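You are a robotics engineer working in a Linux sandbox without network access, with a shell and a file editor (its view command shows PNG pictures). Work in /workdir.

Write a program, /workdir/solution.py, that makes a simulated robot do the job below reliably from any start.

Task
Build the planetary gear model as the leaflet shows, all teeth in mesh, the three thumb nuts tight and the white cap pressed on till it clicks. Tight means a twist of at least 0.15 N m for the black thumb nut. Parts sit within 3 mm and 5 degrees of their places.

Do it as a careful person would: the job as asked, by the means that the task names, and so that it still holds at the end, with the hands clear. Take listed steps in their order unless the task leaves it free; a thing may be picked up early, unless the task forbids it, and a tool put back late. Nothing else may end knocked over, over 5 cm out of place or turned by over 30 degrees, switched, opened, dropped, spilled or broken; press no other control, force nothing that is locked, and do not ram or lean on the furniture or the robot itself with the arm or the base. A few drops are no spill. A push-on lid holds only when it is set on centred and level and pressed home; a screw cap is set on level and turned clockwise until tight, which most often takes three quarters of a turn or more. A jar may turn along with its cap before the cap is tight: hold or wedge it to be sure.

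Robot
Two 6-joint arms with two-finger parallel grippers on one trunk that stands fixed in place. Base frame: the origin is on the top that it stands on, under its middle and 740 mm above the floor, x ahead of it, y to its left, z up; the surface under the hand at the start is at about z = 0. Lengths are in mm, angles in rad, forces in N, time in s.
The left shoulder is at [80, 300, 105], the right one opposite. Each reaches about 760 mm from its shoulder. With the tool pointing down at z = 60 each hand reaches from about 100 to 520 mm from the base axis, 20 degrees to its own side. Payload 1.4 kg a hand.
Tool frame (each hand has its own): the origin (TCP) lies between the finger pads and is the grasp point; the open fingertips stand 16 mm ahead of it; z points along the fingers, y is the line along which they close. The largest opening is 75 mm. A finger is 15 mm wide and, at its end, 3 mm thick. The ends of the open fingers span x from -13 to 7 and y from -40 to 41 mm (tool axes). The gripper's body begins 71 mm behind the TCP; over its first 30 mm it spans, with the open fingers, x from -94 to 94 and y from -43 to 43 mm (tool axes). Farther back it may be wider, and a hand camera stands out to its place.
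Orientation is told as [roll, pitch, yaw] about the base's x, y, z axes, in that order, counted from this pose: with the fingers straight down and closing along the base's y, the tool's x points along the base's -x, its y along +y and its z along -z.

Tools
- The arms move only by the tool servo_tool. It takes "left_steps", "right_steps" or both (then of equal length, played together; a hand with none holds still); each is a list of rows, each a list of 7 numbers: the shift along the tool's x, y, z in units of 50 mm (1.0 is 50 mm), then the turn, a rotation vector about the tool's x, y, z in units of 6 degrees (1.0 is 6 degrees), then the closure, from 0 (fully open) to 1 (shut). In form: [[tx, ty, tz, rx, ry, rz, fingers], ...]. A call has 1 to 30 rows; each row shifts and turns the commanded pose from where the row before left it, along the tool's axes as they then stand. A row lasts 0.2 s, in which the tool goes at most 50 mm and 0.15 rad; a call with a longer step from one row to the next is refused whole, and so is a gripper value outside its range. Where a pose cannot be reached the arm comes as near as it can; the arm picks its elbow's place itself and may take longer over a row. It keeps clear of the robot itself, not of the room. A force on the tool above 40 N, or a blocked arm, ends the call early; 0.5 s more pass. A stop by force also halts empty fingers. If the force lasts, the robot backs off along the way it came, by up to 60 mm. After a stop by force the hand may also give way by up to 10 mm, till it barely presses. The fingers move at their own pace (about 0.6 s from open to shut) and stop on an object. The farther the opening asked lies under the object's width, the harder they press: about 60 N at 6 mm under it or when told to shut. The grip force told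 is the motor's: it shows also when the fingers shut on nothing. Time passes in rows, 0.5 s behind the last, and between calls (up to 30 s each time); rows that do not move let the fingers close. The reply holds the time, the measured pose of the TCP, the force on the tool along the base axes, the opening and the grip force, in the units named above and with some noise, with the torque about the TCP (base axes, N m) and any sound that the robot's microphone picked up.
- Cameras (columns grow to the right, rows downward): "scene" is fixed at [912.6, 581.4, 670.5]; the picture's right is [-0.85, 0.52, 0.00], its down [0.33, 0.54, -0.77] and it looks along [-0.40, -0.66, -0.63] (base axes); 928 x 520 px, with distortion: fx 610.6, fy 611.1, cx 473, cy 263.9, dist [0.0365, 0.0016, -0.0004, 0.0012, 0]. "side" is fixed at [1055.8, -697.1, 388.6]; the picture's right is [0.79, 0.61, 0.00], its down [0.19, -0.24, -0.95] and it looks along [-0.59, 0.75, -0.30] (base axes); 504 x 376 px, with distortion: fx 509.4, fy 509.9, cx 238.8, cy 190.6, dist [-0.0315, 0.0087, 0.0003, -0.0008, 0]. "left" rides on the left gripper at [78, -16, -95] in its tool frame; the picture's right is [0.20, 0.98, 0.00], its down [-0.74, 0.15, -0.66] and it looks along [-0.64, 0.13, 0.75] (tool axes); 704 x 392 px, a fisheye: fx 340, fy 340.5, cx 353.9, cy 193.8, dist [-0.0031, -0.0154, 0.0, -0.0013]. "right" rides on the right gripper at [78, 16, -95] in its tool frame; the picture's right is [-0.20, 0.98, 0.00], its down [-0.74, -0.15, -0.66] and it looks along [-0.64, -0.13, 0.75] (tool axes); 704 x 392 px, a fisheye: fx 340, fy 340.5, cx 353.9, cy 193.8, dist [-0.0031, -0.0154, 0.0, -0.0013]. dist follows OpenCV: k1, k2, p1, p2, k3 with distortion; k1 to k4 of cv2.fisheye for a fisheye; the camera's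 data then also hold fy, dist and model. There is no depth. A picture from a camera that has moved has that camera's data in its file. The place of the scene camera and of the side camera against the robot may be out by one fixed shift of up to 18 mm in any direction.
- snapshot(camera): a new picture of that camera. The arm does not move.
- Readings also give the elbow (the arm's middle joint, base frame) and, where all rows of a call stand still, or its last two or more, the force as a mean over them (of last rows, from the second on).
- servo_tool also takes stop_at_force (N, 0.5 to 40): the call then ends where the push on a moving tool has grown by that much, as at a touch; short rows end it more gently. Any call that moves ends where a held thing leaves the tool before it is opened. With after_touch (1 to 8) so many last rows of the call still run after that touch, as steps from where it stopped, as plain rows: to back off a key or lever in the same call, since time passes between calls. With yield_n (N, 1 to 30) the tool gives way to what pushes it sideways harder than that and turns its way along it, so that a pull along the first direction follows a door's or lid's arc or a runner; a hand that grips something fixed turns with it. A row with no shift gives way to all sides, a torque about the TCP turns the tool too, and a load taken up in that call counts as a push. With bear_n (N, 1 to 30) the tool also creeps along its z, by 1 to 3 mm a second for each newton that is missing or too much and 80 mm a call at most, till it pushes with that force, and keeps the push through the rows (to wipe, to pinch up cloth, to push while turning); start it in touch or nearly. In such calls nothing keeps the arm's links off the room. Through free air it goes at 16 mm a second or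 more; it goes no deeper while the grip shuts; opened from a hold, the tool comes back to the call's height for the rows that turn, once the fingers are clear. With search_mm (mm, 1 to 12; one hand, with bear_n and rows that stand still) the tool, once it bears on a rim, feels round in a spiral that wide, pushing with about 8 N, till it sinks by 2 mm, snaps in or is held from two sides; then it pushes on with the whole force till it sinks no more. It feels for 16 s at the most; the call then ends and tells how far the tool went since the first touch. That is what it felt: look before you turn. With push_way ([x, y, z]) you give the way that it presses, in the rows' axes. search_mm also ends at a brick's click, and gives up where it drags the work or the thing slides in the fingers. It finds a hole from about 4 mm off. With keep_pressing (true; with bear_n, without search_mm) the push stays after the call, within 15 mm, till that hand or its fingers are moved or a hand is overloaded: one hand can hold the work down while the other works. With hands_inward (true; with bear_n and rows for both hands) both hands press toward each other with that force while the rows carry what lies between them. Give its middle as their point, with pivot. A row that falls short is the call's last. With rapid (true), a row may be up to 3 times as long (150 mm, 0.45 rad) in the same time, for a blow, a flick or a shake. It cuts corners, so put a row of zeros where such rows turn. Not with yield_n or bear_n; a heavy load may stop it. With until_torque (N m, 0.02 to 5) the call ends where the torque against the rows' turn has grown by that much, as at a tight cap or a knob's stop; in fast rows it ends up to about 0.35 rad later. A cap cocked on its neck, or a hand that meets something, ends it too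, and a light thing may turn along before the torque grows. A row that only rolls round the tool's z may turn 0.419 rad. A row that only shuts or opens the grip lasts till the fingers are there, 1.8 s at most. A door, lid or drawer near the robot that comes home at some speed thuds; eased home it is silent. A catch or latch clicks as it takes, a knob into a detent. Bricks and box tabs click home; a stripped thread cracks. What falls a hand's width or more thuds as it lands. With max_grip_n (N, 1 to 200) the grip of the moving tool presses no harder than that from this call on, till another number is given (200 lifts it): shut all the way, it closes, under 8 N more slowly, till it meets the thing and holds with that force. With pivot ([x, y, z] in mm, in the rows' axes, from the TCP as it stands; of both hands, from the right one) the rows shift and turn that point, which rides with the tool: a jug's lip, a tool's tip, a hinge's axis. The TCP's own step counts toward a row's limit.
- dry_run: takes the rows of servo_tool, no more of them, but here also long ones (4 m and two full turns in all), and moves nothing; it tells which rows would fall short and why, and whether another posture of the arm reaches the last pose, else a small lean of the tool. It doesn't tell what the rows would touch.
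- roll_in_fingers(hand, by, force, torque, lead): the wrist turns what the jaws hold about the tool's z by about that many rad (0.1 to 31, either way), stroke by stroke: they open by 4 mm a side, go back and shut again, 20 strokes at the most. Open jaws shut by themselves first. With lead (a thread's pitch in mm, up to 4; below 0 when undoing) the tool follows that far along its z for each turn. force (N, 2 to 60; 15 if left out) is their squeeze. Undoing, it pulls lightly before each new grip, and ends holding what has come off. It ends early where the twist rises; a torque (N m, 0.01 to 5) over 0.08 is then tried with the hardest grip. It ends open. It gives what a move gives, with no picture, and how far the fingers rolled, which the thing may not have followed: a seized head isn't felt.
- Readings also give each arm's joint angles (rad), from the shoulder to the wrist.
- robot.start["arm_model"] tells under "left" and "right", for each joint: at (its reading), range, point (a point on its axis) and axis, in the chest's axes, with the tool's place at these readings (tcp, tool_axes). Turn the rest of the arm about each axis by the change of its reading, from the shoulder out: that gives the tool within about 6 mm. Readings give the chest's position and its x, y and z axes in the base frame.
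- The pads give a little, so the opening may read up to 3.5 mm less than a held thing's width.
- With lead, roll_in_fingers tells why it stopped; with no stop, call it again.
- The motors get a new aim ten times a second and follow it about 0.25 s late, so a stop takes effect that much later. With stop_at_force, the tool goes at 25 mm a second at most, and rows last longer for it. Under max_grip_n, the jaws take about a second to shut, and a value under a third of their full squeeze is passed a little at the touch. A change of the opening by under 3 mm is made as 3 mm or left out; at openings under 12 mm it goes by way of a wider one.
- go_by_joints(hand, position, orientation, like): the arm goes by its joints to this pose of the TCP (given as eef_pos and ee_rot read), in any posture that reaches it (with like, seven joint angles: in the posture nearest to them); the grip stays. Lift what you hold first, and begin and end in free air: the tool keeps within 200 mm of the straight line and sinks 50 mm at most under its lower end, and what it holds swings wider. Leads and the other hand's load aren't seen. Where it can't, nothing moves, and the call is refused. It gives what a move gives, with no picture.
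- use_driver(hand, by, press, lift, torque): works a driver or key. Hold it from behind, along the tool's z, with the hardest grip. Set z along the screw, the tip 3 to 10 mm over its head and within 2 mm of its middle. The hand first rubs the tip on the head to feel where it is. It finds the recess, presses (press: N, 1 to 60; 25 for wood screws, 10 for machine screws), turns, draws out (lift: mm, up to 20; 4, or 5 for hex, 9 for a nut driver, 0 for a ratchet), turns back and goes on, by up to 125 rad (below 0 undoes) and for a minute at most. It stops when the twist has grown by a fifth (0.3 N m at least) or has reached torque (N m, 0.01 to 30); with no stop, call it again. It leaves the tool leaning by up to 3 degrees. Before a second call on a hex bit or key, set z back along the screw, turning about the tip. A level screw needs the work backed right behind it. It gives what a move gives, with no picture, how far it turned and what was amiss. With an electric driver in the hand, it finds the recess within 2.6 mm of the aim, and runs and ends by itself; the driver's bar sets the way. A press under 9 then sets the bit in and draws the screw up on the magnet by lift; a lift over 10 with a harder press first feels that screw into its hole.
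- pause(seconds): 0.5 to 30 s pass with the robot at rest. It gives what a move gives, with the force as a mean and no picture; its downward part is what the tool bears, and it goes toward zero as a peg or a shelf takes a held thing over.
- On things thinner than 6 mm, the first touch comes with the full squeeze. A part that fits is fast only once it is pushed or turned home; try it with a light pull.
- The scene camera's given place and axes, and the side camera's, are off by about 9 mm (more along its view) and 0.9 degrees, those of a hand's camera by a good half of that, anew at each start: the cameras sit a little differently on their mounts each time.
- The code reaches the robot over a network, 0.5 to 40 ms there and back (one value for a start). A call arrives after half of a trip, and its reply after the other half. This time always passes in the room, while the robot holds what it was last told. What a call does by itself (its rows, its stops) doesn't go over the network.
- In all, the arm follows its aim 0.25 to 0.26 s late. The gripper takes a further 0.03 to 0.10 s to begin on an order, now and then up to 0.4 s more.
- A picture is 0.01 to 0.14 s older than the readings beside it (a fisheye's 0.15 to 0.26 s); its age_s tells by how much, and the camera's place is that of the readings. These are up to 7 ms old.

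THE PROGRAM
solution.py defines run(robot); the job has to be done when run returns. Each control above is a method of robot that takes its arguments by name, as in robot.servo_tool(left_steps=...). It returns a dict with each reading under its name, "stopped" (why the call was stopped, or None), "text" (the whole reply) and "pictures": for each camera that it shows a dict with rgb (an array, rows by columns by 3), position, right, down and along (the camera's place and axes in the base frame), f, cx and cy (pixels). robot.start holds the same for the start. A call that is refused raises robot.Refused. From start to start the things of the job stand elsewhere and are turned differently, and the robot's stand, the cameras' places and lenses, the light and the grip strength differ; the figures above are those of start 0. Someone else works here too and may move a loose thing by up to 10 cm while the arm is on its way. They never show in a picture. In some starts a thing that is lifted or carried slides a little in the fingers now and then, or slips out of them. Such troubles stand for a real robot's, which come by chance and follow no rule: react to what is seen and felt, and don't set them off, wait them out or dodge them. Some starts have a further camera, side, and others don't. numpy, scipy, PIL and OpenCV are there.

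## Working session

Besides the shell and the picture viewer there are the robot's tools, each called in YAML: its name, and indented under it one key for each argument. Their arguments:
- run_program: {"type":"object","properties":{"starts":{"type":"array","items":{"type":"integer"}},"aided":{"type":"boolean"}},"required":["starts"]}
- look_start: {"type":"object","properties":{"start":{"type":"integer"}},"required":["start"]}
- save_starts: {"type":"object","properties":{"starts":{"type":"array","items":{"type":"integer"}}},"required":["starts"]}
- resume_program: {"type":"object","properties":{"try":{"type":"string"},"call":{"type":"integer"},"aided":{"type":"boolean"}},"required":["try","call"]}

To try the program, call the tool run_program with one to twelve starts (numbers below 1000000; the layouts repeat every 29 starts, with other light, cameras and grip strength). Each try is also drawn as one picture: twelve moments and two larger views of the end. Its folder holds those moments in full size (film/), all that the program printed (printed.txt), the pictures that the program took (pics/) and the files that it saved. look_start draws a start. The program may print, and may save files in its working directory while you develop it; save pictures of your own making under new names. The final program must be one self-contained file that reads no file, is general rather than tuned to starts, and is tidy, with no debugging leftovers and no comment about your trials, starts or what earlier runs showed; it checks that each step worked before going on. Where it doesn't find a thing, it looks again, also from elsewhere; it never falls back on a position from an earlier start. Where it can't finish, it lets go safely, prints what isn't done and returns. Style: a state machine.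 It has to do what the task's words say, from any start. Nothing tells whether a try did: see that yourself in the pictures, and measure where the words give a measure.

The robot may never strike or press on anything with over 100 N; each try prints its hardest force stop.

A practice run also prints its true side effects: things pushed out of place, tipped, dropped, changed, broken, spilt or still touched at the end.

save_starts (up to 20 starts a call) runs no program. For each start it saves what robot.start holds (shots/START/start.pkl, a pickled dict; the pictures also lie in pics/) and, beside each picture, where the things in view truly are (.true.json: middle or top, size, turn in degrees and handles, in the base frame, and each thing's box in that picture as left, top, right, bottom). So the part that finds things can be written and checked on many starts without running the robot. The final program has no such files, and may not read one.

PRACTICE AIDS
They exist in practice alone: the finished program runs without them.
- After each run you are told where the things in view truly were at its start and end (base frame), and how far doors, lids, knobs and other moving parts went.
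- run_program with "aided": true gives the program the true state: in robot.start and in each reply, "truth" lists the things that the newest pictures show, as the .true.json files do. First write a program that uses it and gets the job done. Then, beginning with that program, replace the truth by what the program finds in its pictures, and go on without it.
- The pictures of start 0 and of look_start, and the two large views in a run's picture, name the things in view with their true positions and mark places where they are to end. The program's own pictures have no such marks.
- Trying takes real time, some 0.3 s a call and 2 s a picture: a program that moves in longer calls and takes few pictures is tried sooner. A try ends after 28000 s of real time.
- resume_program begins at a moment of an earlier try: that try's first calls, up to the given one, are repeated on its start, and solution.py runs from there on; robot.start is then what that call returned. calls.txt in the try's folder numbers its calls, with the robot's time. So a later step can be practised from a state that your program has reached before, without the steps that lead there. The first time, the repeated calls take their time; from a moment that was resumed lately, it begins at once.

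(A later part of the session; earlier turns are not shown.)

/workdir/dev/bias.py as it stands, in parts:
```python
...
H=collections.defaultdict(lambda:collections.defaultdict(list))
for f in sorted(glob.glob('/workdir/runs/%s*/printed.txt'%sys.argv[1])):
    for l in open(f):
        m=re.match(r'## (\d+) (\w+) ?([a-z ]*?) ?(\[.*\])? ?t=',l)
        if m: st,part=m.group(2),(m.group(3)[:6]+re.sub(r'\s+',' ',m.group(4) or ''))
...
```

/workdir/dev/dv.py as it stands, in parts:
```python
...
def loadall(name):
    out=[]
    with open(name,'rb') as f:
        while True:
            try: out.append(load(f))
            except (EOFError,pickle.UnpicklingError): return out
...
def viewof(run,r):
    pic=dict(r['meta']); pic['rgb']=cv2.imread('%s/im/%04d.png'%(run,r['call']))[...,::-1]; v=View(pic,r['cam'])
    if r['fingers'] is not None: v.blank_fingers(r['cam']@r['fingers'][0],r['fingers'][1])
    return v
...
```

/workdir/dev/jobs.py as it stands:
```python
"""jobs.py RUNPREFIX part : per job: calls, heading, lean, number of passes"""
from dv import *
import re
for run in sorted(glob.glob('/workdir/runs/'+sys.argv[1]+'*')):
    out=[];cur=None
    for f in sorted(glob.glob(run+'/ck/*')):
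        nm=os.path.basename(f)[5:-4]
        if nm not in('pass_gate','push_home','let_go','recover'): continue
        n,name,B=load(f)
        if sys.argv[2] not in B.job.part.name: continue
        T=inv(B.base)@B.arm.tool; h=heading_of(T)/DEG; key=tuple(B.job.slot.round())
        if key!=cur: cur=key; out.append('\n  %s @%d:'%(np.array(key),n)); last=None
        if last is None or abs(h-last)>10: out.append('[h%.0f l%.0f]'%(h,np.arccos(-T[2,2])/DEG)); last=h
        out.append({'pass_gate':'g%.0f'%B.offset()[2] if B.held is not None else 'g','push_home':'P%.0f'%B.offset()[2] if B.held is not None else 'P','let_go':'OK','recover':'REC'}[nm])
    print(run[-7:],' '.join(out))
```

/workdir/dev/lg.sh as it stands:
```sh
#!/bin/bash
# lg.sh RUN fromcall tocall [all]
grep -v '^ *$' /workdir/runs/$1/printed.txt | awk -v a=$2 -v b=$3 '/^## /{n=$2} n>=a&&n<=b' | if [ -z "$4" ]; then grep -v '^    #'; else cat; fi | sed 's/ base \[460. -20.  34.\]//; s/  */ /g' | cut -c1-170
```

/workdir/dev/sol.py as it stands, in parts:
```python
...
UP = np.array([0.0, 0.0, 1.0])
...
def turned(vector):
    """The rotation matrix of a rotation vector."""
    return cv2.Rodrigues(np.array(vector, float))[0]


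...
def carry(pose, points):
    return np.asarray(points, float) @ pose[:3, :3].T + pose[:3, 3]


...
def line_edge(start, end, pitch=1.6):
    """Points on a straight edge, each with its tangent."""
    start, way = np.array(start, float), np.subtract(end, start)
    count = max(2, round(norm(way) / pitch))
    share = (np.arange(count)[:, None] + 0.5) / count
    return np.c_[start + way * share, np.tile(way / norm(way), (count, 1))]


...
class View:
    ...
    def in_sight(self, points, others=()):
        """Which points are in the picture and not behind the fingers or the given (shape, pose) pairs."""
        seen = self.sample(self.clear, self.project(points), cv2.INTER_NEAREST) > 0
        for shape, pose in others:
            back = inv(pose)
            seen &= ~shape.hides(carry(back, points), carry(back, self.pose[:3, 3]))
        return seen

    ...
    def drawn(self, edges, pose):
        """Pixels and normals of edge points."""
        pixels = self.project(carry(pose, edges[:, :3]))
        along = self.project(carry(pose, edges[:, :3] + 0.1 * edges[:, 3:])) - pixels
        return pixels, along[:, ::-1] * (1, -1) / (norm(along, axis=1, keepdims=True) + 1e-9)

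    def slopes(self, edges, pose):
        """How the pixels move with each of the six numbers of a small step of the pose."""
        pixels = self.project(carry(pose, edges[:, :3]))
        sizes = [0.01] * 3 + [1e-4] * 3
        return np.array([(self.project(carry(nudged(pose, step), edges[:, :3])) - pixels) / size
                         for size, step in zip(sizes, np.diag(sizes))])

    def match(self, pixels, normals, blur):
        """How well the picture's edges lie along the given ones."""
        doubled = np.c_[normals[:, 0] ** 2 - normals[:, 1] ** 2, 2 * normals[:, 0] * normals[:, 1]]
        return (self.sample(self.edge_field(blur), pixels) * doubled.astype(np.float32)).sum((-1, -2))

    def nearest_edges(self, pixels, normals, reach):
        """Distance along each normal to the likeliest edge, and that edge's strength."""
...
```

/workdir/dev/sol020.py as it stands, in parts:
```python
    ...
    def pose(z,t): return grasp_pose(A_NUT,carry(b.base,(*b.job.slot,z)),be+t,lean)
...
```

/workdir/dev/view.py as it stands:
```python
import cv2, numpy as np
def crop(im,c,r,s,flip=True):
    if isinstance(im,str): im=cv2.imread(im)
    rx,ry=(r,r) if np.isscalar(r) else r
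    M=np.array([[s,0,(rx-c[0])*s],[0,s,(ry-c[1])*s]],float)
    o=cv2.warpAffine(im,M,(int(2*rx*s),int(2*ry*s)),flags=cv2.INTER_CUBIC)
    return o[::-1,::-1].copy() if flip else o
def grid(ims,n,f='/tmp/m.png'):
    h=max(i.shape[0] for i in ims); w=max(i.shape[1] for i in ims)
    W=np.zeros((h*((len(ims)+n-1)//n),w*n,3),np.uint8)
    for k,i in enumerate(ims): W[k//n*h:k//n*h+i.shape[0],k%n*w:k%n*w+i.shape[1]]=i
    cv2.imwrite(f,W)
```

```bash
cd /workdir/dev; python3 tr.py 025_start31 511 540 | cut -c1-150 ; bash lg.sh 025_start31 1153 1300 all | cut -c1-150 | head -60
```

```text
line_up 511 breakaway [[23.1 49.3 27.1 26.9 40.1 21.2]
 [14.6 43.9 19.  26.  30.8 23.8]]
512 2 [ 3.5  0.5 35.8] h9 l32 dq [ -3 -23  21 -39  -3   0] lag [  3   2  16 -10   1   0] F [2 2 1] w 49.1 
513 2 [ 5.6  4.6 35.1] h9 l33 dq [  1   0   9 -27  -7   0] lag [-1 -5  9  6  2  0] F [1 2 1] w 49.5 
514 2 [ 5.4  3.4 33.7] h9 l33 dq [ 1  0  5 -3  8  0] lag [ 0 -1  0  3 -4  0] F [1 2 1] w 49.5 
515 2 [ 5.3  3.6 33.7] h9 l33 dq [ 1  0  1 -1  0 -2] lag [ 0 -1  4  1  1  2] F [1 0 0] w 49.5 
516 2 [ 5.3  4.1 33.7] h9 l33 dq [ 2  0  0 -2  2  0] lag [-2 -2  4  2 -3  0] F [1 1 0] w 49.5 
517 2 [ 5.4  4.1 33.7] h9 l33 dq [ 0  1 -1  1  2  6] lag [ 0  3 -4  9 -2 -2] F [-1  0  1] w 49.5 
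518 2 [ 5.   5.  33.6] h9 l33 dq [ 2  4 -7  7  2  5] lag [-2 -1  3  3 -2 -2] F [ 0  0 -1] w 49.1 
519 2 [ 5.5  4.7 34. ] h9 l34 dq [ -1  -8  15 -16   0   0] lag [ 1  3 -9 16  0  0] F [ 0  0 -1] w 49.1 
520 2 [ 5.4  5.2 33.9] h9 l34 dq [ 1  2 -3  3  1  0] lag [-1  1 -3  9 -1  0] F [-1 -1  0] w 49.1 
521 2 [ 6.4  4.  33.8] h9 l34 dq [-2  1 -1  0  2 -2] lag [ 2  2 -5 12 -2  2] F [-2 -2  3] w 49.1 
522 2 [ 5.3  5.6 33.6] h9 l34 dq [ 3  3 -5  5 -2  0] lag [-3 -1  1  7  0  0] F [-2 -2  0] w 49.5 
523 2 [ 5.5  5.8 33.6] h9 l34 dq [ 2 -1  3 -4  4  0] lag [-2 -3  3  5 -2 -1] F [-2 -2  0] w 49.5 
526 2 [ 5.6  5.8 33.7] h9 l34 dq [ 0 -1  2 -2  0  0] lag [-1 -4  5  2 -1  0] F [-1  0  0] w 49.5 
527 2 [ 5.7  6.  33.8] h9 l34 dq [ 2 -2  5 -7  3 -2] lag [-2 -2  1  7 -2  2] F [-2 -2 -1] w 49.5 
528 2 [ 6.3  5.3 33.8] h9 l34 dq [-2  4 -8  8  2  7] lag [ 1 -2  2  5 -2 -6] F [-1 -1 -1] w 49.5 
529 2 [ 6.5  5.  33.9] h9 l34 dq [-1 -2  4 -4  0  0] lag [ 1 -3  4  4  0  0] F [ 0  0 -2] w 49.1 
530 2 [ 5.7  5.9 33.6] h9 l34 dq [  2  10 -17  18   0  -1] lag [-2 -7 11 -4 -1  1] F [ 0 -1 -1] w 49.1 
531 2 [ 5.6  6.3 33.7] h9 l34 dq [  0  -7  13 -14  -2   0] lag [-2  2 -3 11 -2 -1] F [-3 -4 -2] w 49.1 
532 2 [ 5.7  6.2 33.8] h9 l34 dq [ 0 -2  3 -4  2  0] lag [-1 -3  5  3 -1 -2] F [-3 -3 -2] w 49.5 
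533 2 [ 6.2  5.6 33.9] h9 l34 dq [-2 -2  3 -4  0 -2] lag [ 1 -3  4  4  0  0] F [-1 -2 -2] w 49.5 
534 2 [ 5.6  6.  33.8] h9 l34 dq [-1  2 -4  5 -7  0] lag [-1  0 -1  8  1  0] F [-2 -2 -2] w 49.1 
535 2 [ 6.3  5.2 34.1] h9 l34 dq [ -1  -5   9 -10   2  -2] lag [ 1  0 -2 10  0  0] F [-3 -2 -1] w 49.1 
536 2 [ 7.   4.8 33.6] h9 l34 dq [ -1  11 -18  17   2   2] lag [ 1 -8 13 -4 -2 -2] F [-2 -1 -2] w 49.1 
537 2 [ 7.4  4.4 33.9] h9 l34 dq [ -2  -9  16 -18  -6 -12] lag [ 2  4 -8 18  3  9] F [-1  1 -1] w 49.1 
540 2 [ 8.8  2.1 33.7] h9 l34 dq [-5  1 -1  2  0  8] lag [ 4  1 -4 11 -1 -3] F [-1 -1 -1] w 49.1 
## 1153 line_up planet gear [-45. 0.] t=1238 real=3651
## 1153 push_home planet gear [-45. 0.] t=1238 real=3651
 #1158 STACK 0.79/346 [473.19 -21.85 18.97] d[2.13 0.39 0.57] [0.09 0.12 0.13]
 #1158 PLANET 0.81/154 [425.59 -21.45 21.9 ] d[-0.2 -0.05 0.05] [-0.03 0.02 -0.13]
 => 1158 off [-2.56 -0.01 2.84] tip [-0.05 -0.75] yaw -0.2 F [0. 0.7 1.5] w 49.1 TRUE [ 0. -0.] z 2.6 yaw 81.0 tilt 1 base [461. -20. 34.]
## 1158 let_go planet gear [-45. 0.] t=1244 real=3670
 #1162 STACK 0.81/428 [473.42 -21.83 19.06] d[2.37 0.41 0.66] [0.12 0.04 0.09]
 => 1162 released TRUE [ 0. -0.] z 2.6 yaw 81.0 tilt 0 base [461. -20. 34.]
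 #1162 PLANET 0.87/189 [425.82 -21.49 22.04] d[-2.57 0.02 0.85] [ 0.13 -0.12 -0.08]
let_go: the planet gear does not sit at its place
## 1162 recover planet gear [-45. 0.] t=1248 real=3675
## 1166 find_part planet gear [-45. 0.] t=1252 real=3678
 #1169 STACK 0.75/584 [472.57 -23.61 17.64] d[ 1.53 -1.38 -0.76] [-0. 0.36 -0.29]
 #1169 PLANET 0.92/126 [426.3 -23.34 21.05] d[ 0.26 -1.64 0.55] [-0.01 0.17 2.66]
## 1169 take_part planet gear [-45. 0.] t=1255 real=3681
 #1172 PLANET 0.88/185 [426.33 -23.08 21.13] d[0.04 0.25 0.08] [ 0.13 0.14 -0.1 ]
 settle True 2 [ 0.51 -0.14 0.17] [0.67 0.36 1. ] q2 1.63
 # grip 49.5 47.1
 #1178 STACK 0.84/352 [472.76 -21.91 18.05] d[ 1.7 0.32 -0.35] [-0.04 0.05 0.18]
 #1178 PLANET 0.91/162 [425.01 -21.72 21.26] d[-1.08 -0.26 0.14] [0.1 0.06 0.41]
 => 1178 off [-2.73 -0.21 3.16] tip [ 0.05 -0.48] yaw 0.3 F [-0.9 -1.3 0. ] w 49.5 TRUE [ 0. -0.] z 2.6 yaw 81.0 tilt 0 base [461. -20. 34.]
## 1178 push_home planet gear [-45. 0.] t=1265 real=3695
 #1183 STACK 0.83/352 [472.93 -22.1 18.06] d[ 1.88 0.13 -0.34] [0.02 0.1 0.16]
 #1183 PLANET 0.90/162 [425.07 -21.79 21.35] d[-0.17 0. 0.04] [-0. 0.07 -0.01]
 => 1183 off [-2.85 -0.1 3.2 ] tip [ 0.08 -0.43] yaw 0.3 F [ 0.6 0.2 -0.7] w 49.5 TRUE [ 0. -0.] z 2.6 yaw 81.0 tilt 0 base [461. -20. 34.]
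## 1183 let_go planet gear [-45. 0.] t=1271 real=3713
 #1187 STACK 0.78/408 [471.9 -22.52 18.25] d[ 0.85 -0.3 -0.15] [ 0.07 -0.05 -0.03]
 => 1187 released TRUE [ 0. -0.] z 2.6 yaw 81.0 tilt 0 base [461. -20. 34.]
 #1187 PLANET 0.91/187 [425.53 -22.11 21.38] d[-1.37 -0.08 1.07] [0.29 0.04 0.07]
## 1187 choose_job planet gear [-45. 0.] t=1275 real=3717
## 1187 find_part ring gear [0 0] t=1275 real=3717
 #1190 RING 0.94/400 [ 422.77 -317.21 9.42] d[-3.29 4.01 0.42] [-0.24 0.31 -0.79]
## 1190 take_part ring gear [0 0] t=1280 real=3721
 #1193 RING 0.92/458 [ 422.84 -317.75 9.55] d[ 0.08 -0.54 0.13] [-0.22 0.24 -0.07]
 settle True 6 [-0.57 -0.18 0.41] [ 0.58 -0.23 -0.11] q2 1.88
 # grip 12.9 41.3
 #1204 RING 0.91/408 [ 423.53 -317.63 20.05] d[0.83 0.08 0.31] [-0.61 0.13 0.8 ]
## 1204 carry_part ring gear [0 0] t=1295 real=3742
 #1207 STACK 0.88/338 [471.28 -23.02 18.18] d[ 0.23 -0.8 -0.22] [-0.15 0.15 0.03]
 #1207 RING 0.93/407 [468.51 -19.99 78.74] d[ 0.11 -0.08 0.09] [-0.09 -0.03 0.05]
 => 1207 off [-2.92 2.85 60.57] tip [-0.25 -1.02] yaw -0.3 F [1.9 2.1 1.8] w 12.9 TRUE [-3. 3.] z 58.6 yaw 122.0 tilt 1 base [461. -20. 34.]
 #1207 PLANET 0.87/105 [493.31 -62.3 20.41] d[-0. -0.05 0.1 ] [0.09 0. 2.86]
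 #1207 PLANET 0.78/64 [494.31 16.02 20.27] d[0.13 0.33 0.15] [0.01 0.02 4.55]
 #1207 PLANET 0.94/88 [426.23 -22.47 20.37] d[-0.02 0.06 -0.03] [0.06 0.09 2.77]
## 1207 line_up ring gear [0 0] t=1300 real=3749
 #1210 STACK 0.83/430 [470.94 -23.19 18.51] d[-0.1 -0.98 0.11] [0.05 0.25 0.23]
 #1210 RING 0.93/407 [469.55 -22.14 48.36] d[ 0.05 -0.01 0.03] [-0.07 0.05 -0. ]
 => 1210 off [-1.51 1.06 29.85] tip [-0.17 0.11] yaw 0.1 F [5.3 4.3 1.8] w 12.9 TRUE [-1. 1.] z 30.6 yaw 120.0 tilt 0 base [461. -20. 34.]
 settle False 8 [ 1.84 -0.19 2.14] [ 0.03 -0.07 -0.32] q2 0.93
 #1220 STACK 0.82/424 [470.9 -22.59 17.76] d[-0.15 -0.38 -0.64] [-0.14 0.21 -0.14]
 #1220 RING 0.91/396 [469.11 -23.09 35.47] d[0.11 0. 0.18] [-0.09 -0.05 0.14]
 => 1220 off [-1.82 -0.55 17.7 ] tip [0.22 0.08] yaw 0.8 F [3.8 3.8 0.7] w 12.5 TRUE [-1. -1.] z 16.6 yaw 120.0 tilt 0 base [461. -20. 34.]
 settle True 8 [-0.12 -0.09 -3.93] [ 0. 0.53 -0.32] q2 0.93
 #1230 STACK 0.79/427 [470.56 -22.25 18.19] d[-0.49 -0.04 -0.21] [-0.19 0.16 0.12]
 #1230 RING 0.91/399 [471.59 -22.1 40.88] d[ 0.1 -0.06 0.08] [-0.09 -0.03 0.05]
 => 1230 off [ 0.97 0.09 22.69] tip [-0.89 -0.29] yaw 0.1 F [ 0.5 0.1 -0.8] w 12.5 TRUE [1. 0.] z 21.6 yaw 119.0 tilt 1 base [461. -20. 34.]
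## 1230 pass_gate ring gear [0 0] t=1320 real=3788
 #1235 STACK 0.79/433 [470.49 -23.11 18.68] d[-0.56 -0.9 0.28] [-0.18 0.03 0.26]
 #1235 RING 0.92/378 [470.77 -24.19 25.28] d[0.07 0.01 0.1 ] [-0.05 -0.04 0.07]
 => 1235 off [ 0.26 -1.12 6.6 ] tip [0.42 0.99] yaw -0.1 F [-2.2 -1.3 -1.5] w 12.5 TRUE [ 0. -1.] z 4.6 yaw 119.0 tilt 1 base [461. -20. 34.]
```

```bash
cd /workdir/dev; cat ov2.py; python3 ov2.py 025_start31:1162 025_start31:1187
```

```text
"""ov2.py RUN:call ... : stack overlay, green where supported"""
from dv import *
from view import grid
ims=[]
for a in sys.argv[1:]:
    r,c=a.split(':'); run='/workdir/runs/'+r; R=[x for x in loadall(run+'/fits.pkl') if x['call']==int(c) and isinstance(x['shape'],Stack)][0]
    v=viewof(run,R); s=2.2; im=cv2.resize(np.clip(v.rgb[...,::-1],0,255).astype('u1'),None,fx=s,fy=s,interpolation=cv2.INTER_CUBIC)
    e=v.edges_of(R['shape'],R['fit'].pose,R['others']); px,nm=v.drawn(e,R['fit'].pose); g,st=v.nearest_edges(px,nm,2)
    for u,gg,ss in zip((px+.5)*s-.5,g,st): cv2.circle(im,(int(u[0]*16),int(u[1]*16)),20,(0,255,0) if ss>5 and abs(gg)<.9 else (255,0,255) if ss>5 else (255,255,0),-1,cv2.LINE_AA,4)
    im=im[::-1,::-1][int(40*s):,int(130*s):int(570*s)].copy(); cv2.putText(im,a+' %.2f'%R['fit'].support,(4,18),0,.6,(0,255,255),2); ims.append(im)
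grid(ims,2)
```

View /tmp/m.png

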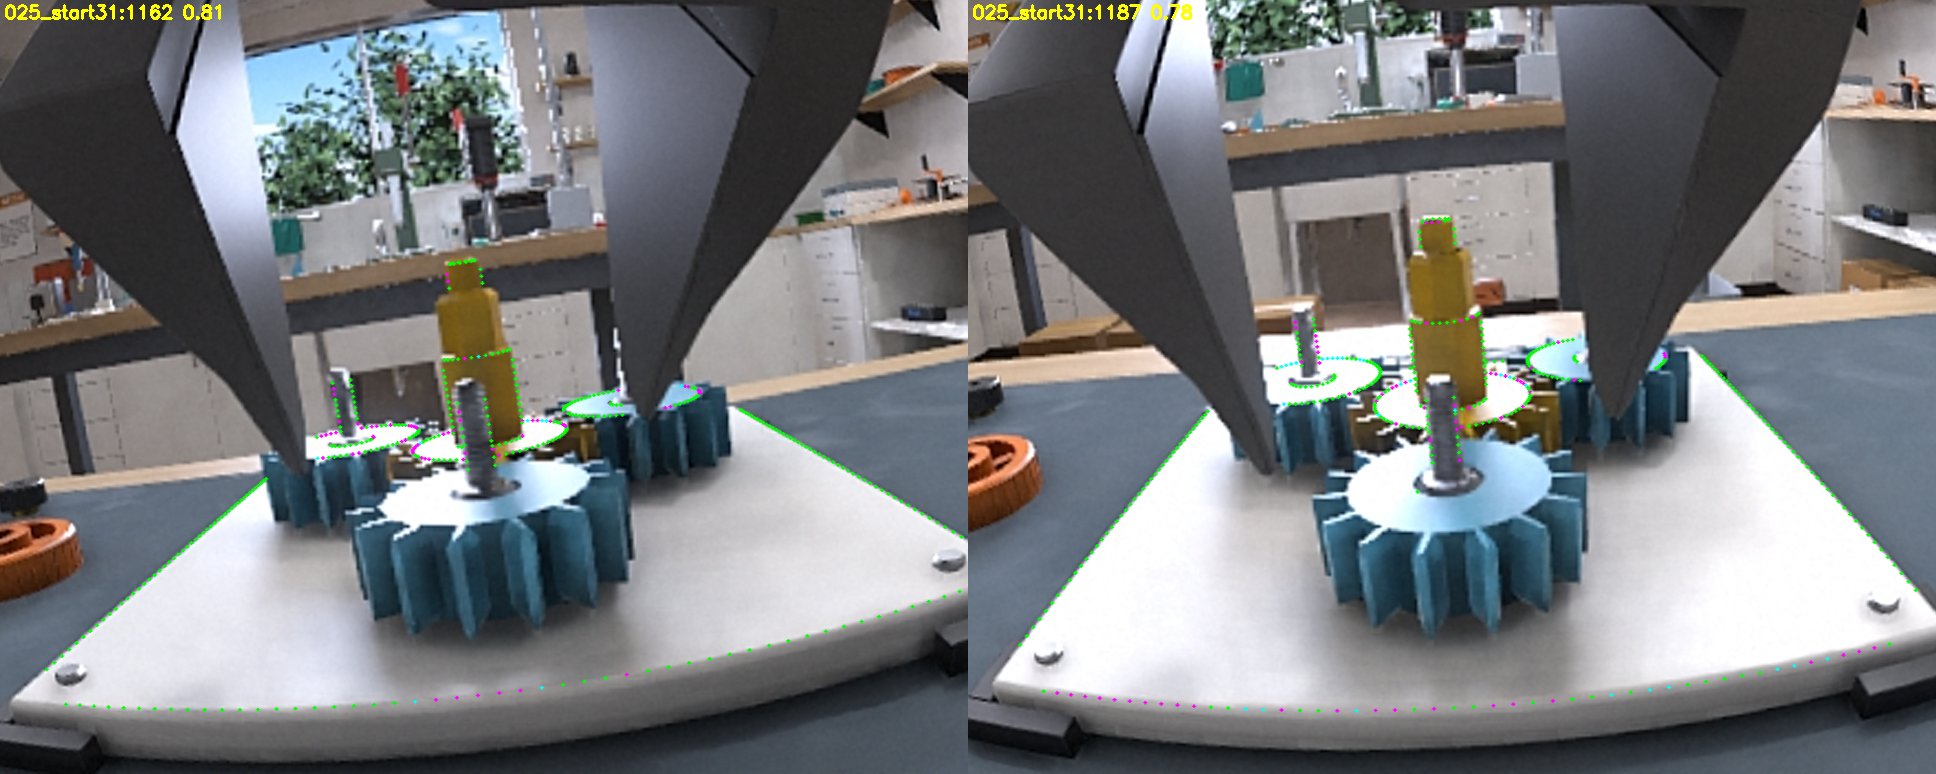

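```bash
cd /workdir/dev; cat > pe.py <<'E'
from dv import *
import matplotlib; matplotlib.use('Agg'); import matplotlib.pyplot as plt
# brightness profiles across plate edges: for each view, side facing / not facing the camera
rows=[]
for run in sorted(glob.glob('/workdir/runs/025_start*')):
    F=[x for x in loadall(run+'/fits.pkl') if isinstance(x['shape'],Stack) and x['fit'].support>.8 and x['meta'].get('model')=='fisheye']
    for R in F[::4][:14]:
        v=viewof(run,R); P=R['fit'].pose; eye=carry(inv(P),v.pose[:3,3])
        for k in range(4):
            A=turned(k*np.pi/2*UP); e=A.T@eye
            for z,tag in((0,'top'),(-9.4,'low')):
                if tag=='low' and e[0]<95: continue
                ed=line_edge(A@(85,-60,z),A@(85,60,z),4)
                ed=ed[v.in_sight(carry(P,ed[:,:3]),[(R['shape'],P)]+R['others'])]
                if len(ed)<10: continue
                px,nm=v.drawn(ed,P); g,st=v.nearest_edges(px,nm,5)
                sl=(v.slopes(ed,P)*nm).sum(2)[:3]; sx=(A[:,0]@sl); sz=sl[2]
                ok=st>5
                if ok.sum()<8: continue
                size=np.hypot(sx,sz); sg=np.sign(sz+1e-9) if True else 1
                ang=np.degrees(np.arctan2(e[2]-z,e[0]-85))
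                # offset along the direction perpendicular to the line of sight in the (x,z) plane
                n=np.array([-np.sin(np.radians(ang)),np.cos(np.radians(ang))]); s=sx*n[0]+sz*n[1]
                rows.append((tag=='low',ang,np.median(g[ok]/s[ok]),np.median(st[ok]),np.median(np.abs(s))))
rows=np.array(rows); np.save('pe.npy',rows)
fig,ax=plt.subplots(1,2,figsize=(13,5))
for i,t in enumerate((0,1)):
    r=rows[rows[:,0]==t]; c=ax[i].scatter(r[:,1],r[:,2],c=r[:,3],s=10,vmax=120); ax[i].set_title(['top','low'][t]); ax[i].grid(); ax[i].set_ylim(-3,3)
plt.colorbar(c); plt.savefig('/tmp/m.png',dpi=90)
E
time python3 pe.py
```

```text
Traceback (most recent call last):
  File "/workdir/dev/pe.py", line 2, in <module>
    import matplotlib; matplotlib.use('Agg'); import matplotlib.pyplot as plt
    ^^^^^^^^^^^^^^^^^
ModuleNotFoundError: No module named 'matplotlib'

real	0m0.215s
user	0m0.338s
sys	0m0.040s
```

View /tmp/m.png

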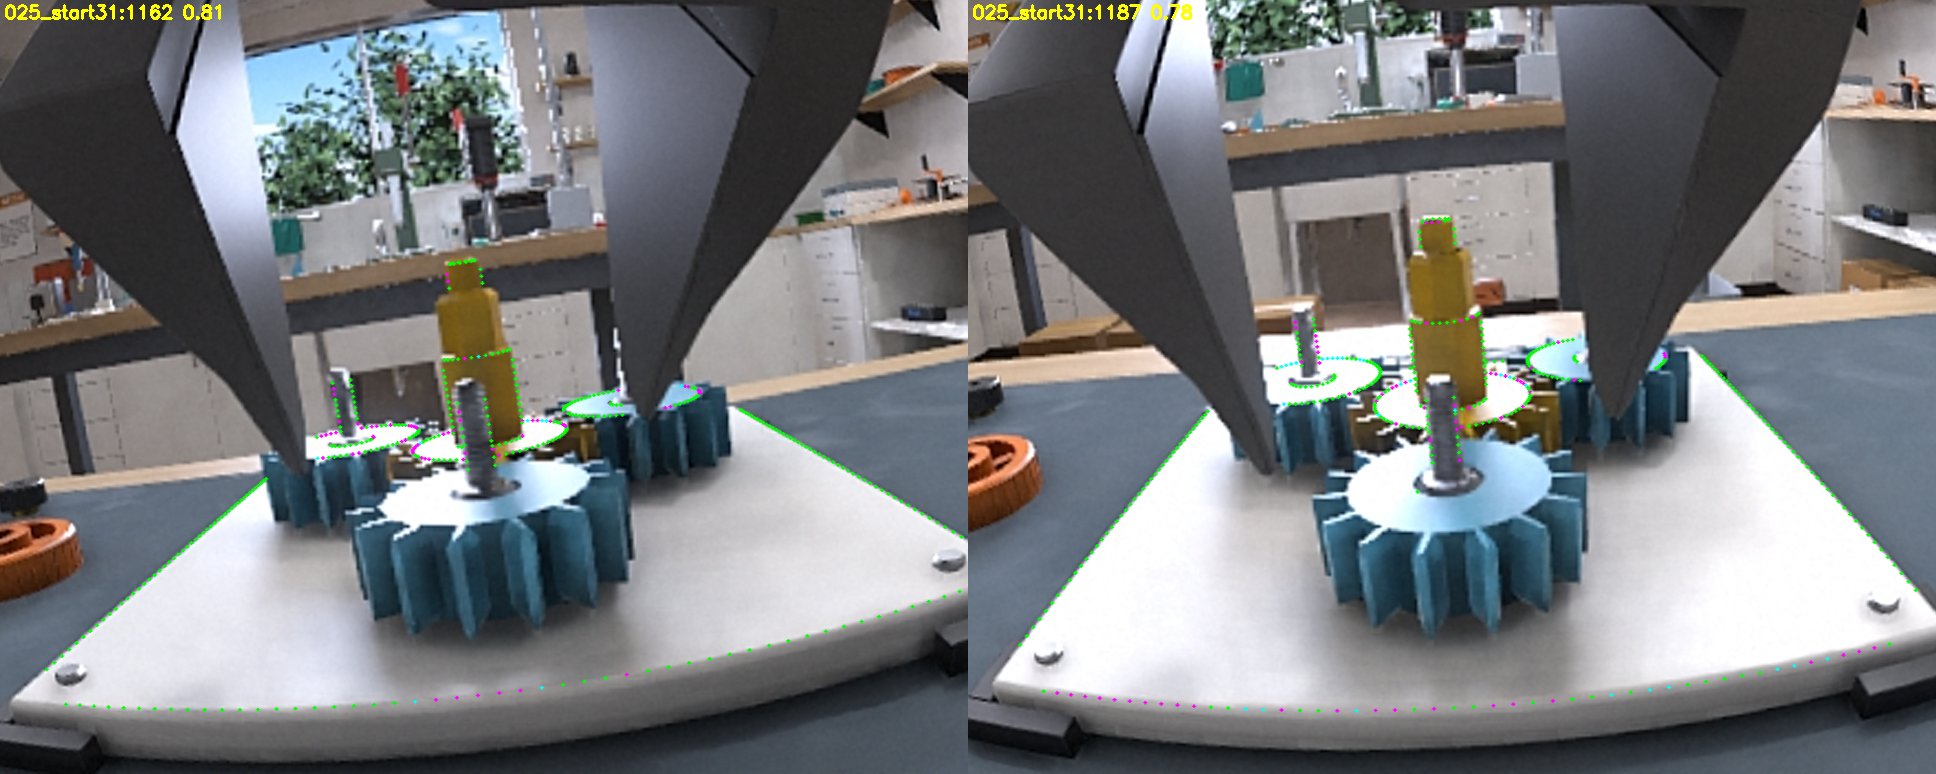

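```bash
cd /workdir/dev; sed -i '/matplotlib/d; /^fig/,$d' pe.py; cat >> pe.py <<'E'
for t in(0,1):
    print(['top','low'][t])
    for a in range(10,180,15):
        r=rows[(rows[:,0]==t)&(rows[:,1]>=a)&(rows[:,1]<a+15)]
        if len(r)>2: print('  ang %d n=%d offset'%(a+7,len(r)),np.quantile(r[:,2],[.1,.5,.9]),'strength %.0f px/mm %.1f'%(np.median(r[:,3]),np.median(r[:,4])))
E
time python3 pe.py
```

```text
top
  ang 32 n=16 offset [-0.17 -0.04  0.05] strength 75 px/mm 1.3
  ang 47 n=5 offset [-0.09  0.08  0.68] strength 26 px/mm 2.7
  ang 62 n=10 offset [-0.04 -0.01  0.13] strength 29 px/mm 2.5
  ang 77 n=13 offset [-1.51 -0.35  0.11] strength 73 px/mm 1.1
  ang 92 n=24 offset [-0.09  0.    0.08] strength 104 px/mm 2.4
  ang 107 n=38 offset [0.05 0.14 0.27] strength 116 px/mm 2.0
  ang 122 n=29 offset [0.01 0.1  0.24] strength 99 px/mm 1.6
  ang 137 n=95 offset [-0.02  0.02  0.1 ] strength 99 px/mm 1.6
  ang 152 n=80 offset [-0.18 -0.01  0.06] strength 98 px/mm 1.6
  ang 167 n=11 offset [-0.04  0.09  0.12] strength 96 px/mm 0.8
low
  ang 32 n=16 offset [1.01 1.58 1.92] strength 16 px/mm 1.2
  ang 47 n=5 offset [-0.15  0.58  1.04] strength 42 px/mm 2.6
  ang 62 n=10 offset [0.24 0.42 0.63] strength 48 px/mm 2.4
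  ang 77 n=11 offset [-0.2   0.57  2.08] strength 73 px/mm 1.0
real	0m1.493s
user	0m1.528s
sys	0m0.144s
```

```bash
cd /workdir; bash dev/lg.sh 025_start27 545 790 | grep -v '^##.*\(line_up\)' | sed 's/ base .*//; s/F \[[^]]*\] //' | cut -c1-130 | head -75; python3 dev/jobs.py 025 carrier | tr -d '\n' | sed 's/start/\nstart/g' | cut -c1-200
```

```text
## 545 take_part ring gear [0 0] t=672 real=1189
 settle True 4 [0.17 0.02 0.87] [ 0.66 -1.14 -0.05] q2 1.90
## 557 carry_part ring gear [0 0] t=684 real=1210
 [558] stopped in row 7 (right hand): the held thing left the tool; the commanded pose is now the measured one
carry_part: the right arm was stopped: stopped in row 7 (right hand): the held thing left the tool; the commanded pose is now the 
## 558 recover ring gear [0 0] t=687 real=1215
## 562 find_part ring gear [0 0] t=692 real=1222
 anchor right False [0. 0. 0. 0. 0. 0.] dt 0.7
## 567 find_part ring gear [0 0] t=696 real=1227
## 570 take_part ring gear [0 0] t=700 real=1231
 settle True 3 [-0.62 -0.45 0.9 ] [ 0.73 -0.87 0.04] q2 1.77
## 581 carry_part ring gear [0 0] t=712 real=1248
 => 584 off [-1.54 5.42 62.19] tip [-0.76 -1.25] yaw -0.1 w 12.6 TRUE [-1. 5.] z 59.6 yaw 130.0 tilt 2
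 => 587 off [-3.14 2.04 31.35] tip [ 0.11 -0.19] yaw 0.4 w 12.6 TRUE [-3. 2.] z 30.6 yaw 127.0 tilt 1
 settle True 4 [-0.05 0.17 -5.16] [-0.07 -1.02 0.27] q2 0.88
 => 593 off [ 1.75 -1.27 24.32] tip [ 0.49 -0.43] yaw -0.4 w 12.6 TRUE [ 3. -2.] z 23.6 yaw 127.0 tilt 1
 settle True 3 [-0.35 0.3 -5.17] [-0.05 -0.94 0.29] q2 0.88
 => 598 off [ 0.66 0.68 24.36] tip [ 0.45 -0.46] yaw -0.2 w 12.6 TRUE [1. 0.] z 23.6 yaw 127.0 tilt 1
## 598 pass_gate ring gear [0 0] t=729 real=1283
 => 603 off [-0.36 -0.64 4.83] tip [2.3 0.84] yaw -0.1 w 12.6 TRUE [ 0. -1.] z 1.6 yaw 127.0 tilt 2
## 603 push_home ring gear [0 0] t=734 real=1304
 => 608 off [ 0.35 -0.37 0.35] tip [0.14 0.11] yaw 0.2 w 12.6 TRUE [1. 0.] z 0.6 yaw 127.0 tilt 0
## 608 let_go ring gear [0 0] t=740 real=1340
 => 612 released TRUE [1. 0.] z 0.6 yaw 127.0 tilt 0
## 612 choose_job ring gear [0 0] t=744 real=1347
## 612 change_arms carrier [0 0] t=744 real=1347
 anchor left False [-0.5 -0. 0. 0. -0.32 0.08] dt 0.9
 settle True 1 [-1.42 -0.49 1.31] [-0.52 0.09 -0.56] q2 1.91
 settle True 1 [-0.28 -0.51 0.27] [-0.62 0.19 -0.44] q2 1.87
## 644 find_part carrier [0 0] t=805 real=1415
## 647 take_part carrier [0 0] t=808 real=1418
 settle True 3 [-0.46 0.11 -0.02] [-0.08 -1.17 0.49] q2 2.19
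## 658 carry_part carrier [0 0] t=820 real=1432
 => 661 off [-0.4 -3.23 84.73] tip [-0.29 1.3 ] yaw -0.6 w 12.9 TRUE [-10. -3.] z 82.6 yaw 89.0 tilt 1
 => 664 off [-0.41 -0.82 74.41] tip [-0.18 0.48] yaw -0.3 w 12.9 TRUE [-10. -1.] z 73.6 yaw 90.0 tilt 1
 settle True 1 [ 0.32 -0.16 -7.01] [-0.52 -0.84 0.29] q2 0.91
## 665 pass_gate carrier [0 0] t=829 real=1446
 => 670 off [-1.28 0.03 47.28] tip [ 2.12 -1.7 ] yaw -0.4 w 12.9 TRUE [-11. 0.] z 44.6 yaw 90.0 tilt 3
 settle False 12 [-0.39 -0.03 -4.7 ] [-1.19 -1.19 -0.23] q2 0.98
 => 684 off [ 0.43 -0.37 44.2 ] tip [ 0.74 -0.79] yaw 0.1 w 12.9 TRUE [-10. 0.] z 43.6 yaw 90.0 tilt 1
## 684 pass_gate carrier [0 0] t=847 real=1471
 => 689 off [-0.28 -0.37 40.53] tip [ 1.07 -1.04] yaw 0.1 w 12.9 TRUE [-10. 0.] z 38.6 yaw 90.0 tilt 1
 settle True 1 [ 0.01 -0.09 -2.7 ] [-1.19 -1.09 -0.19] q2 0.98
 => 692 off [ 0.41 0.08 41.89] tip [ 0.85 -1.02] yaw 0.3 w 12.9 TRUE [-9. 0.] z 40.6 yaw 90.0 tilt 1
## 692 pass_gate carrier [0 0] t=854 real=1489
 => 697 off [ 0.44 -0.27 40.82] tip [ 0.83 -1.06] yaw 0.2 w 12.9 TRUE [-9. 0.] z 39.6 yaw 90.0 tilt 1
 settle True 3 [-0.35 0.07 -4.08] [-0.97 -0.92 0.06] q2 0.98
 => 702 off [ 0.55 -0.47 44.09] tip [ 0.5 -0.69] yaw 0.8 w 12.9 TRUE [-9. -1.] z 42.6 yaw 91.0 tilt 1
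## 702 pass_gate carrier [0 0] t=863 real=1519
 => 707 off [ 0.77 -0.38 40.74] tip [ 0.68 -0.88] yaw 0.7 w 12.9 TRUE [-9. -1.] z 39.6 yaw 91.0 tilt 1
 settle True 11 [-0.26 0.01 -5.75] [-1.12 -1.2 -0.04] q2 0.98
 => 720 off [ 0.3 -0.87 45.55] tip [ 0.6 -0.64] yaw -0.7 w 12.9 TRUE [-9. -1.] z 44.6 yaw 89.0 tilt 1
## 720 pass_gate carrier [0 0] t=879 real=1568
 => 725 off [-0.33 -0.47 40.23] tip [ 0.85 -0.95] yaw -0.8 w 12.9 TRUE [-10. 0.] z 38.6 yaw 89.0 tilt 1
 settle True 2 [ 0.16 0.3 -4.94] [-0.86 -0.93 0.17] q2 0.98
 => 729 off [-0.25 0.1 44.68] tip [ 0.45 -0.57] yaw -0.0 w 12.9 TRUE [-10. 0.] z 43.6 yaw 90.0 tilt 1
## 729 pass_gate carrier [0 0] t=887 real=1591
 => 734 off [-0.56 0.17 39.92] tip [ 0.8 -0.93] yaw -0.1 w 12.9 TRUE [-10. 0.] z 38.6 yaw 90.0 tilt 1
 settle True 2 [ 0.2 -0.24 -3.18] [-0.99 -0.54 -0.11] q2 0.98
 => 738 off [ 0.61 0.21 42.91] tip [ 0.28 -0.94] yaw 0.1 w 12.9 TRUE [-9. 0.] z 41.6 yaw 90.0 tilt 1
## 738 pass_gate carrier [0 0] t=896 real=1613
 => 743 off [ 0.63 0.17 41.04] tip [ 0.43 -1.09] yaw 0.2 w 12.9 TRUE [-10. 0.] z 39.6 yaw 90.0 tilt 1
 settle False 12 [-0.19 0.54 -6.91] [-0.87 -0.94 0.11] q2 0.98
 => 757 off [ 0.98 0.11 46.58] tip [ 0.34 -0.4 ] yaw -0.0 w 12.9 TRUE [-9. 0.] z 45.6 yaw 90.0 tilt 0
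## 757 pass_gate carrier [0 0] t=913 real=1665
 => 762 off [ 0.74 0.32 40.79] tip [ 0.84 -0.81] yaw -0.1 w 12.9 TRUE [-10. 0.] z 39.6 yaw 90.0 tilt 1
 settle True 1 [ 0.29 -0.27 -4.11] [-0.8 -0.96 0.04] q2 0.98
 => 765 off [ 0.45 -0.91 43.78] tip [ 0.44 -0.44] yaw -0.1 w 12.9 TRUE [-10. -1.] z 43.6 yaw 90.0 tilt 1
## 765 pass_gate carrier [0 0] t=921 real=1687
 => 770 off [-0.09 -0.55 40.31] tip [ 0.74 -0.75] yaw -0.1 w 12.9 TRUE [-11. 0.] z 39.6 yaw 90.0 tilt 1
pass_gate: the carrier does not go on
## 770 recover carrier [0 0] t=926 real=1703
## 772 carry_part carrier [0 0] t=928 real=1705
 => 775 off [-0.98 0.85 71.69] tip [ 0.46 -0.75] yaw 0.2 w 12.9 TRUE [-12. 1.] z 70.6 yaw 90.0 tilt 1
 settle True 1 [ 0.14 0.04 -5.07] [-0.75 -1.03 -0.02] q2 0.85

start24   [0 0] @681: [h-0 l25] g66 g46 g42 g44 g44 g44 P26 OK
start25   [0 0] @933: [h1 l24] REC REC g68 g46 g44 g45 g45 P24 OK
start26   [0 0] @803: [h0 l25] g66 g42 g43 P28 OK
start27   [0 0] @665: [h-0 l27] g69 g44 g42 g44 g46 g45 g43 g47 g44 REC g67 g44 g43 g43 g44 g43 P29 OK
start28   [0 0] @717: [h-0 l22] g70 g44 g46 g47 g42 g47 P29 OK
start29   [0 0] @827: [h0 l27] g67 P37 OK
start30   [0 0] @733: [h0 l24] g68 g43 g44 g44 g45 g44 P25 OK
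start31   [0 0] @1301: [h1 l27] g68 g44 P28 OK
```

```bash
cd /workdir; cat > dev/gate.py <<'E'
"""gate.py PREFIXES part lo hi : measured offsets at hover and after lowering, with outcome"""
import sys,re,glob,collections
import numpy as np
np.set_printoptions(precision=2,suppress=True,linewidth=200)
part,lo,hi=sys.argv[2],float(sys.argv[3]),float(sys.argv[4])
R=[];SE=[]
for pre in sys.argv[1].split(','):
  for f in sorted(glob.glob('/workdir/runs/%s*/printed.txt'%pre)):
    last=None;new=False
    for l in open(f):
        m=re.match(r'## (\d+) (\w+) ?([a-z ]*?) ?(\[.*\])? ?t=',l)
        if m: st,p=m.group(2),m.group(3)+re.sub(r'\s+',' ',m.group(4) or ''); new=True
        m=re.match(r'\s+=> \d+ off \[\s*(\S+)\s+(\S+)\s+(\S+?)\s*\] tip \[\s*(\S+)\s+(\S+?)\s*\] yaw (\S+)',l)
        if m and part in p:
            v=np.array(m.groups(),float)
            if st=='pass_gate' and new and last is not None and lo<last[2]<hi: R.append(np.r_[last,v,v[2]<lo-3.5,int(f.split('/')[3].split('start')[1])])
            if st=='push_home': SE.append(v)
            last=v; new=False
R=np.array(R); ok=R[:,12]>0; SE=np.array(SE)
print('n',len(R),'ok',ok.sum())
for t,k in(('ok',ok),('fail',~ok)):
    print(t,'hover mean',R[k,:6].mean(0),'sd',R[k,:6].std(0)); print('    after mean',R[k,6:12].mean(0),'sd',R[k,6:12].std(0))
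print('seated',np.median(SE,0),SE.std(0))
if len(sys.argv)>5:
    for r in R[ok]: print(int(r[13]),r[[0,1,5]],r[[6,7,8,11]])
E
python3 dev/gate.py 025 carrier 41 49 1; python3 dev/gate.py 022 carrier 41 49; for p in 'bearing[-45' 'bearing[ 22' 'bearing[22'; do echo $p; python3 dev/gate.py 022,025 "$p" 22.5 30; done;  echo centre; python3 dev/gate.py 022,025 'bearing[0' 18.5 26; echo nut;  python3 dev/gate.py 022,025 nut 41.5 49
```

```text
n 35 ok 7
ok hover mean [-0.27 -0.47 44.29  0.26 -0.2  -0.11] sd [0.47 0.17 1.16 0.33 0.27 0.23]
    after mean [-1.18  0.28 26.99  1.36 -1.66 -0.07] sd [0.5  0.26 1.94 0.27 0.39 0.25]
fail hover mean [ 0.41 -0.26 44.17  0.34 -0.57  0.12] sd [0.31 0.44 1.28 0.35 0.19 0.39]
    after mean [ 0.32 -0.36 40.35  0.47 -0.79  0.06] sd [0.59 0.48 0.5  0.42 0.17 0.42]
seated [-0.95 -0.2  20.94 -0.11 -0.01  0.  ] [0.48 0.45 0.47 0.53 0.29 0.17]
24 [-0.9  -0.47 -0.  ] [-1.74  0.26 26.    0.  ]
25 [ 0.28 -0.42 -0.6 ] [-1.53  0.19 23.69 -0.5 ]
26 [ 0.31 -0.74 -0.2 ] [-1.22  0.06 27.61 -0.2 ]
27 [-0.89 -0.52  0.1 ] [-1.52  0.09 28.93  0.3 ]
28 [-0.33 -0.59  0.1 ] [-0.6   0.2  29.39  0.2 ]
30 [-0.4  -0.42  0.  ] [-1.4   0.28 25.17 -0.1 ]
31 [ 0.05 -0.14 -0.2 ] [-0.28  0.88 28.16 -0.2 ]
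n 34 ok 3
ok hover mean [ 0.25 -0.05 44.33  0.14 -0.11  0.07] sd [0.38 0.1  1.22 0.89 0.57 0.05]
    after mean [-0.59  0.46 25.42  1.51 -1.36  0.  ] sd [0.3  0.31 2.57 0.75 0.59 0.16]
fail hover mean [ 1.35  2.01 43.47 -0.34  0.68  0.16] sd [1.16 1.05 1.19 0.89 0.64 0.39]
    after mean [ 1.19  1.78 40.35  0.02  0.83  0.08] sd [1.22 0.62 0.4  0.92 0.66 0.44]
seated [-0.6   0.04 21.   -0.28  0.11 -0.05] [0.71 0.11 0.47 0.26 0.36 0.18]
bearing[-45
n 16 ok 5
ok hover mean [ 0.5   0.38 26.17  0.4   0.39 -0.66] sd [0.23 0.36 0.63 0.29 0.34 1.65]
    after mean [-0.46 -0.25 18.86  1.5   1.2  -0.68] sd [0.03 0.15 0.08 0.15 0.21 1.63]
fail hover mean [ 0.62  0.41 26.1   0.49  0.49 -0.24] sd [0.36 0.33 1.   0.2  0.22 0.56]
    after mean [-0.57 -0.28 19.34  1.52  1.32 -0.23] sd [0.17 0.15 0.16 0.22 0.26 0.54]
seated [-0.54 -0.31  2.38  0.42  0.51  0.  ] [0.25 0.11 0.16 0.19 0.12 0.75]
bearing[ 22
n 13 ok 10
ok hover mean [ 0.72  0.18 25.59  0.48  0.54 -0.45] sd [0.26 0.19 0.96 0.27 0.29 1.11]
    after mean [-0.27 -0.24 18.73  1.55  1.03 -0.46] sd [0.16 0.11 0.18 0.31 0.29 1.15]
fail hover mean [ 0.64  0.   25.68  0.26  0.56  0.27] sd [0.04 0.14 1.04 0.21 0.25 0.4 ]
    after mean [-0.45 -0.33 19.07  1.35  0.97  0.27] sd [0.06 0.03 0.04 0.22 0.19 0.4 ]
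seated [-0.42 -0.32  1.98  0.26  0.24 -0.15] [0.3  0.15 0.14 0.21 0.12 0.89]
bearing[22
n 12 ok 12
ok hover mean [ 0.67 -0.4  25.21  0.4  -0.45  0.44] sd [0.15 0.25 0.89 0.53 0.43 0.64]
    after mean [-0.39  0.17 18.55  1.42 -1.05  0.42] sd [0.19 0.16 0.21 0.59 0.48 0.66]
fail hover mean [nan nan nan nan nan nan] sd [nan nan nan nan nan nan]
    after mean [nan nan nan nan nan nan] sd [nan nan nan nan nan nan]
seated [-0.42  0.15  1.89  0.01 -0.06  0.45] [0.39 0.23 0.23 0.15 0.09 0.61]
centre
n 16 ok 8
ok hover mean [ 0.6   0.43 21.57  0.41  0.59  0.06] sd [0.2  0.16 0.84 0.22 0.25 0.8 ]
    after mean [-0.45 -0.2  14.7   1.3   1.15  0.06] sd [0.07 0.13 0.44 0.31 0.23 0.79]
fail hover mean [ 0.56  0.41 21.45 -0.   -0.1   0.21] sd [0.3  0.21 0.66 0.9  0.67 1.56]
    after mean [-0.56 -0.25 15.12  0.92  0.48  0.21] sd [0.22 0.14 0.08 0.93 0.69 1.57]
seated [-0.5  -0.22  2.09  0.36  0.34  0.35] [0.27 0.16 0.21 0.26 0.24 0.83]
nut
n 35 ok 27
ok hover mean [ 0.41 -0.33 44.64  0.2  -0.21 -0.07] sd [0.36 0.37 1.15 0.56 0.56 0.99]
    after mean [-0.19 -0.04 32.88  0.65 -0.53  0.12] sd [0.59 0.37 1.   0.29 0.38 1.22]
fail hover mean [ 0.69 -0.38 45.44  0.24 -0.41  0.36] sd [0.28 0.3  1.02 0.35 0.14 1.14]
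    after mean [ 0.   -0.12 38.76  0.91 -0.87  0.52] sd [0.33 0.23 0.27 0.58 0.32 1.46]
seated [-0.12 -0.01 32.75  0.46 -0.24  0.45] [0.74 0.47 1.75 0.3  0.48 1.42]/workdir/dev/gate.py:22: RuntimeWarning: Mean of empty slice.
  print(t,'hover mean',R[k,:6].mean(0),'sd',R[k,:6].std(0)); print('    after mean',R[k,6:12].mean(0),'sd',R[k,6:12].std(0))
numpy/_core/_methods.py:136: RuntimeWarning: invalid value encountered in divide
  ret = um.true_divide(
numpy/_core/_methods.py:222: RuntimeWarning: Degrees of freedom <= 0 for slice
  ret = _var(a, axis=axis, dtype=dtype, out=out, ddof=ddof,
numpy/_core/_methods.py:180: RuntimeWarning: invalid value encountered in divide
  arrmean = um.true_divide(arrmean, div, out=arrmean,
numpy/_core/_methods.py:211: RuntimeWarning: invalid value encountered in divide
  ret = um.true_divide(
```

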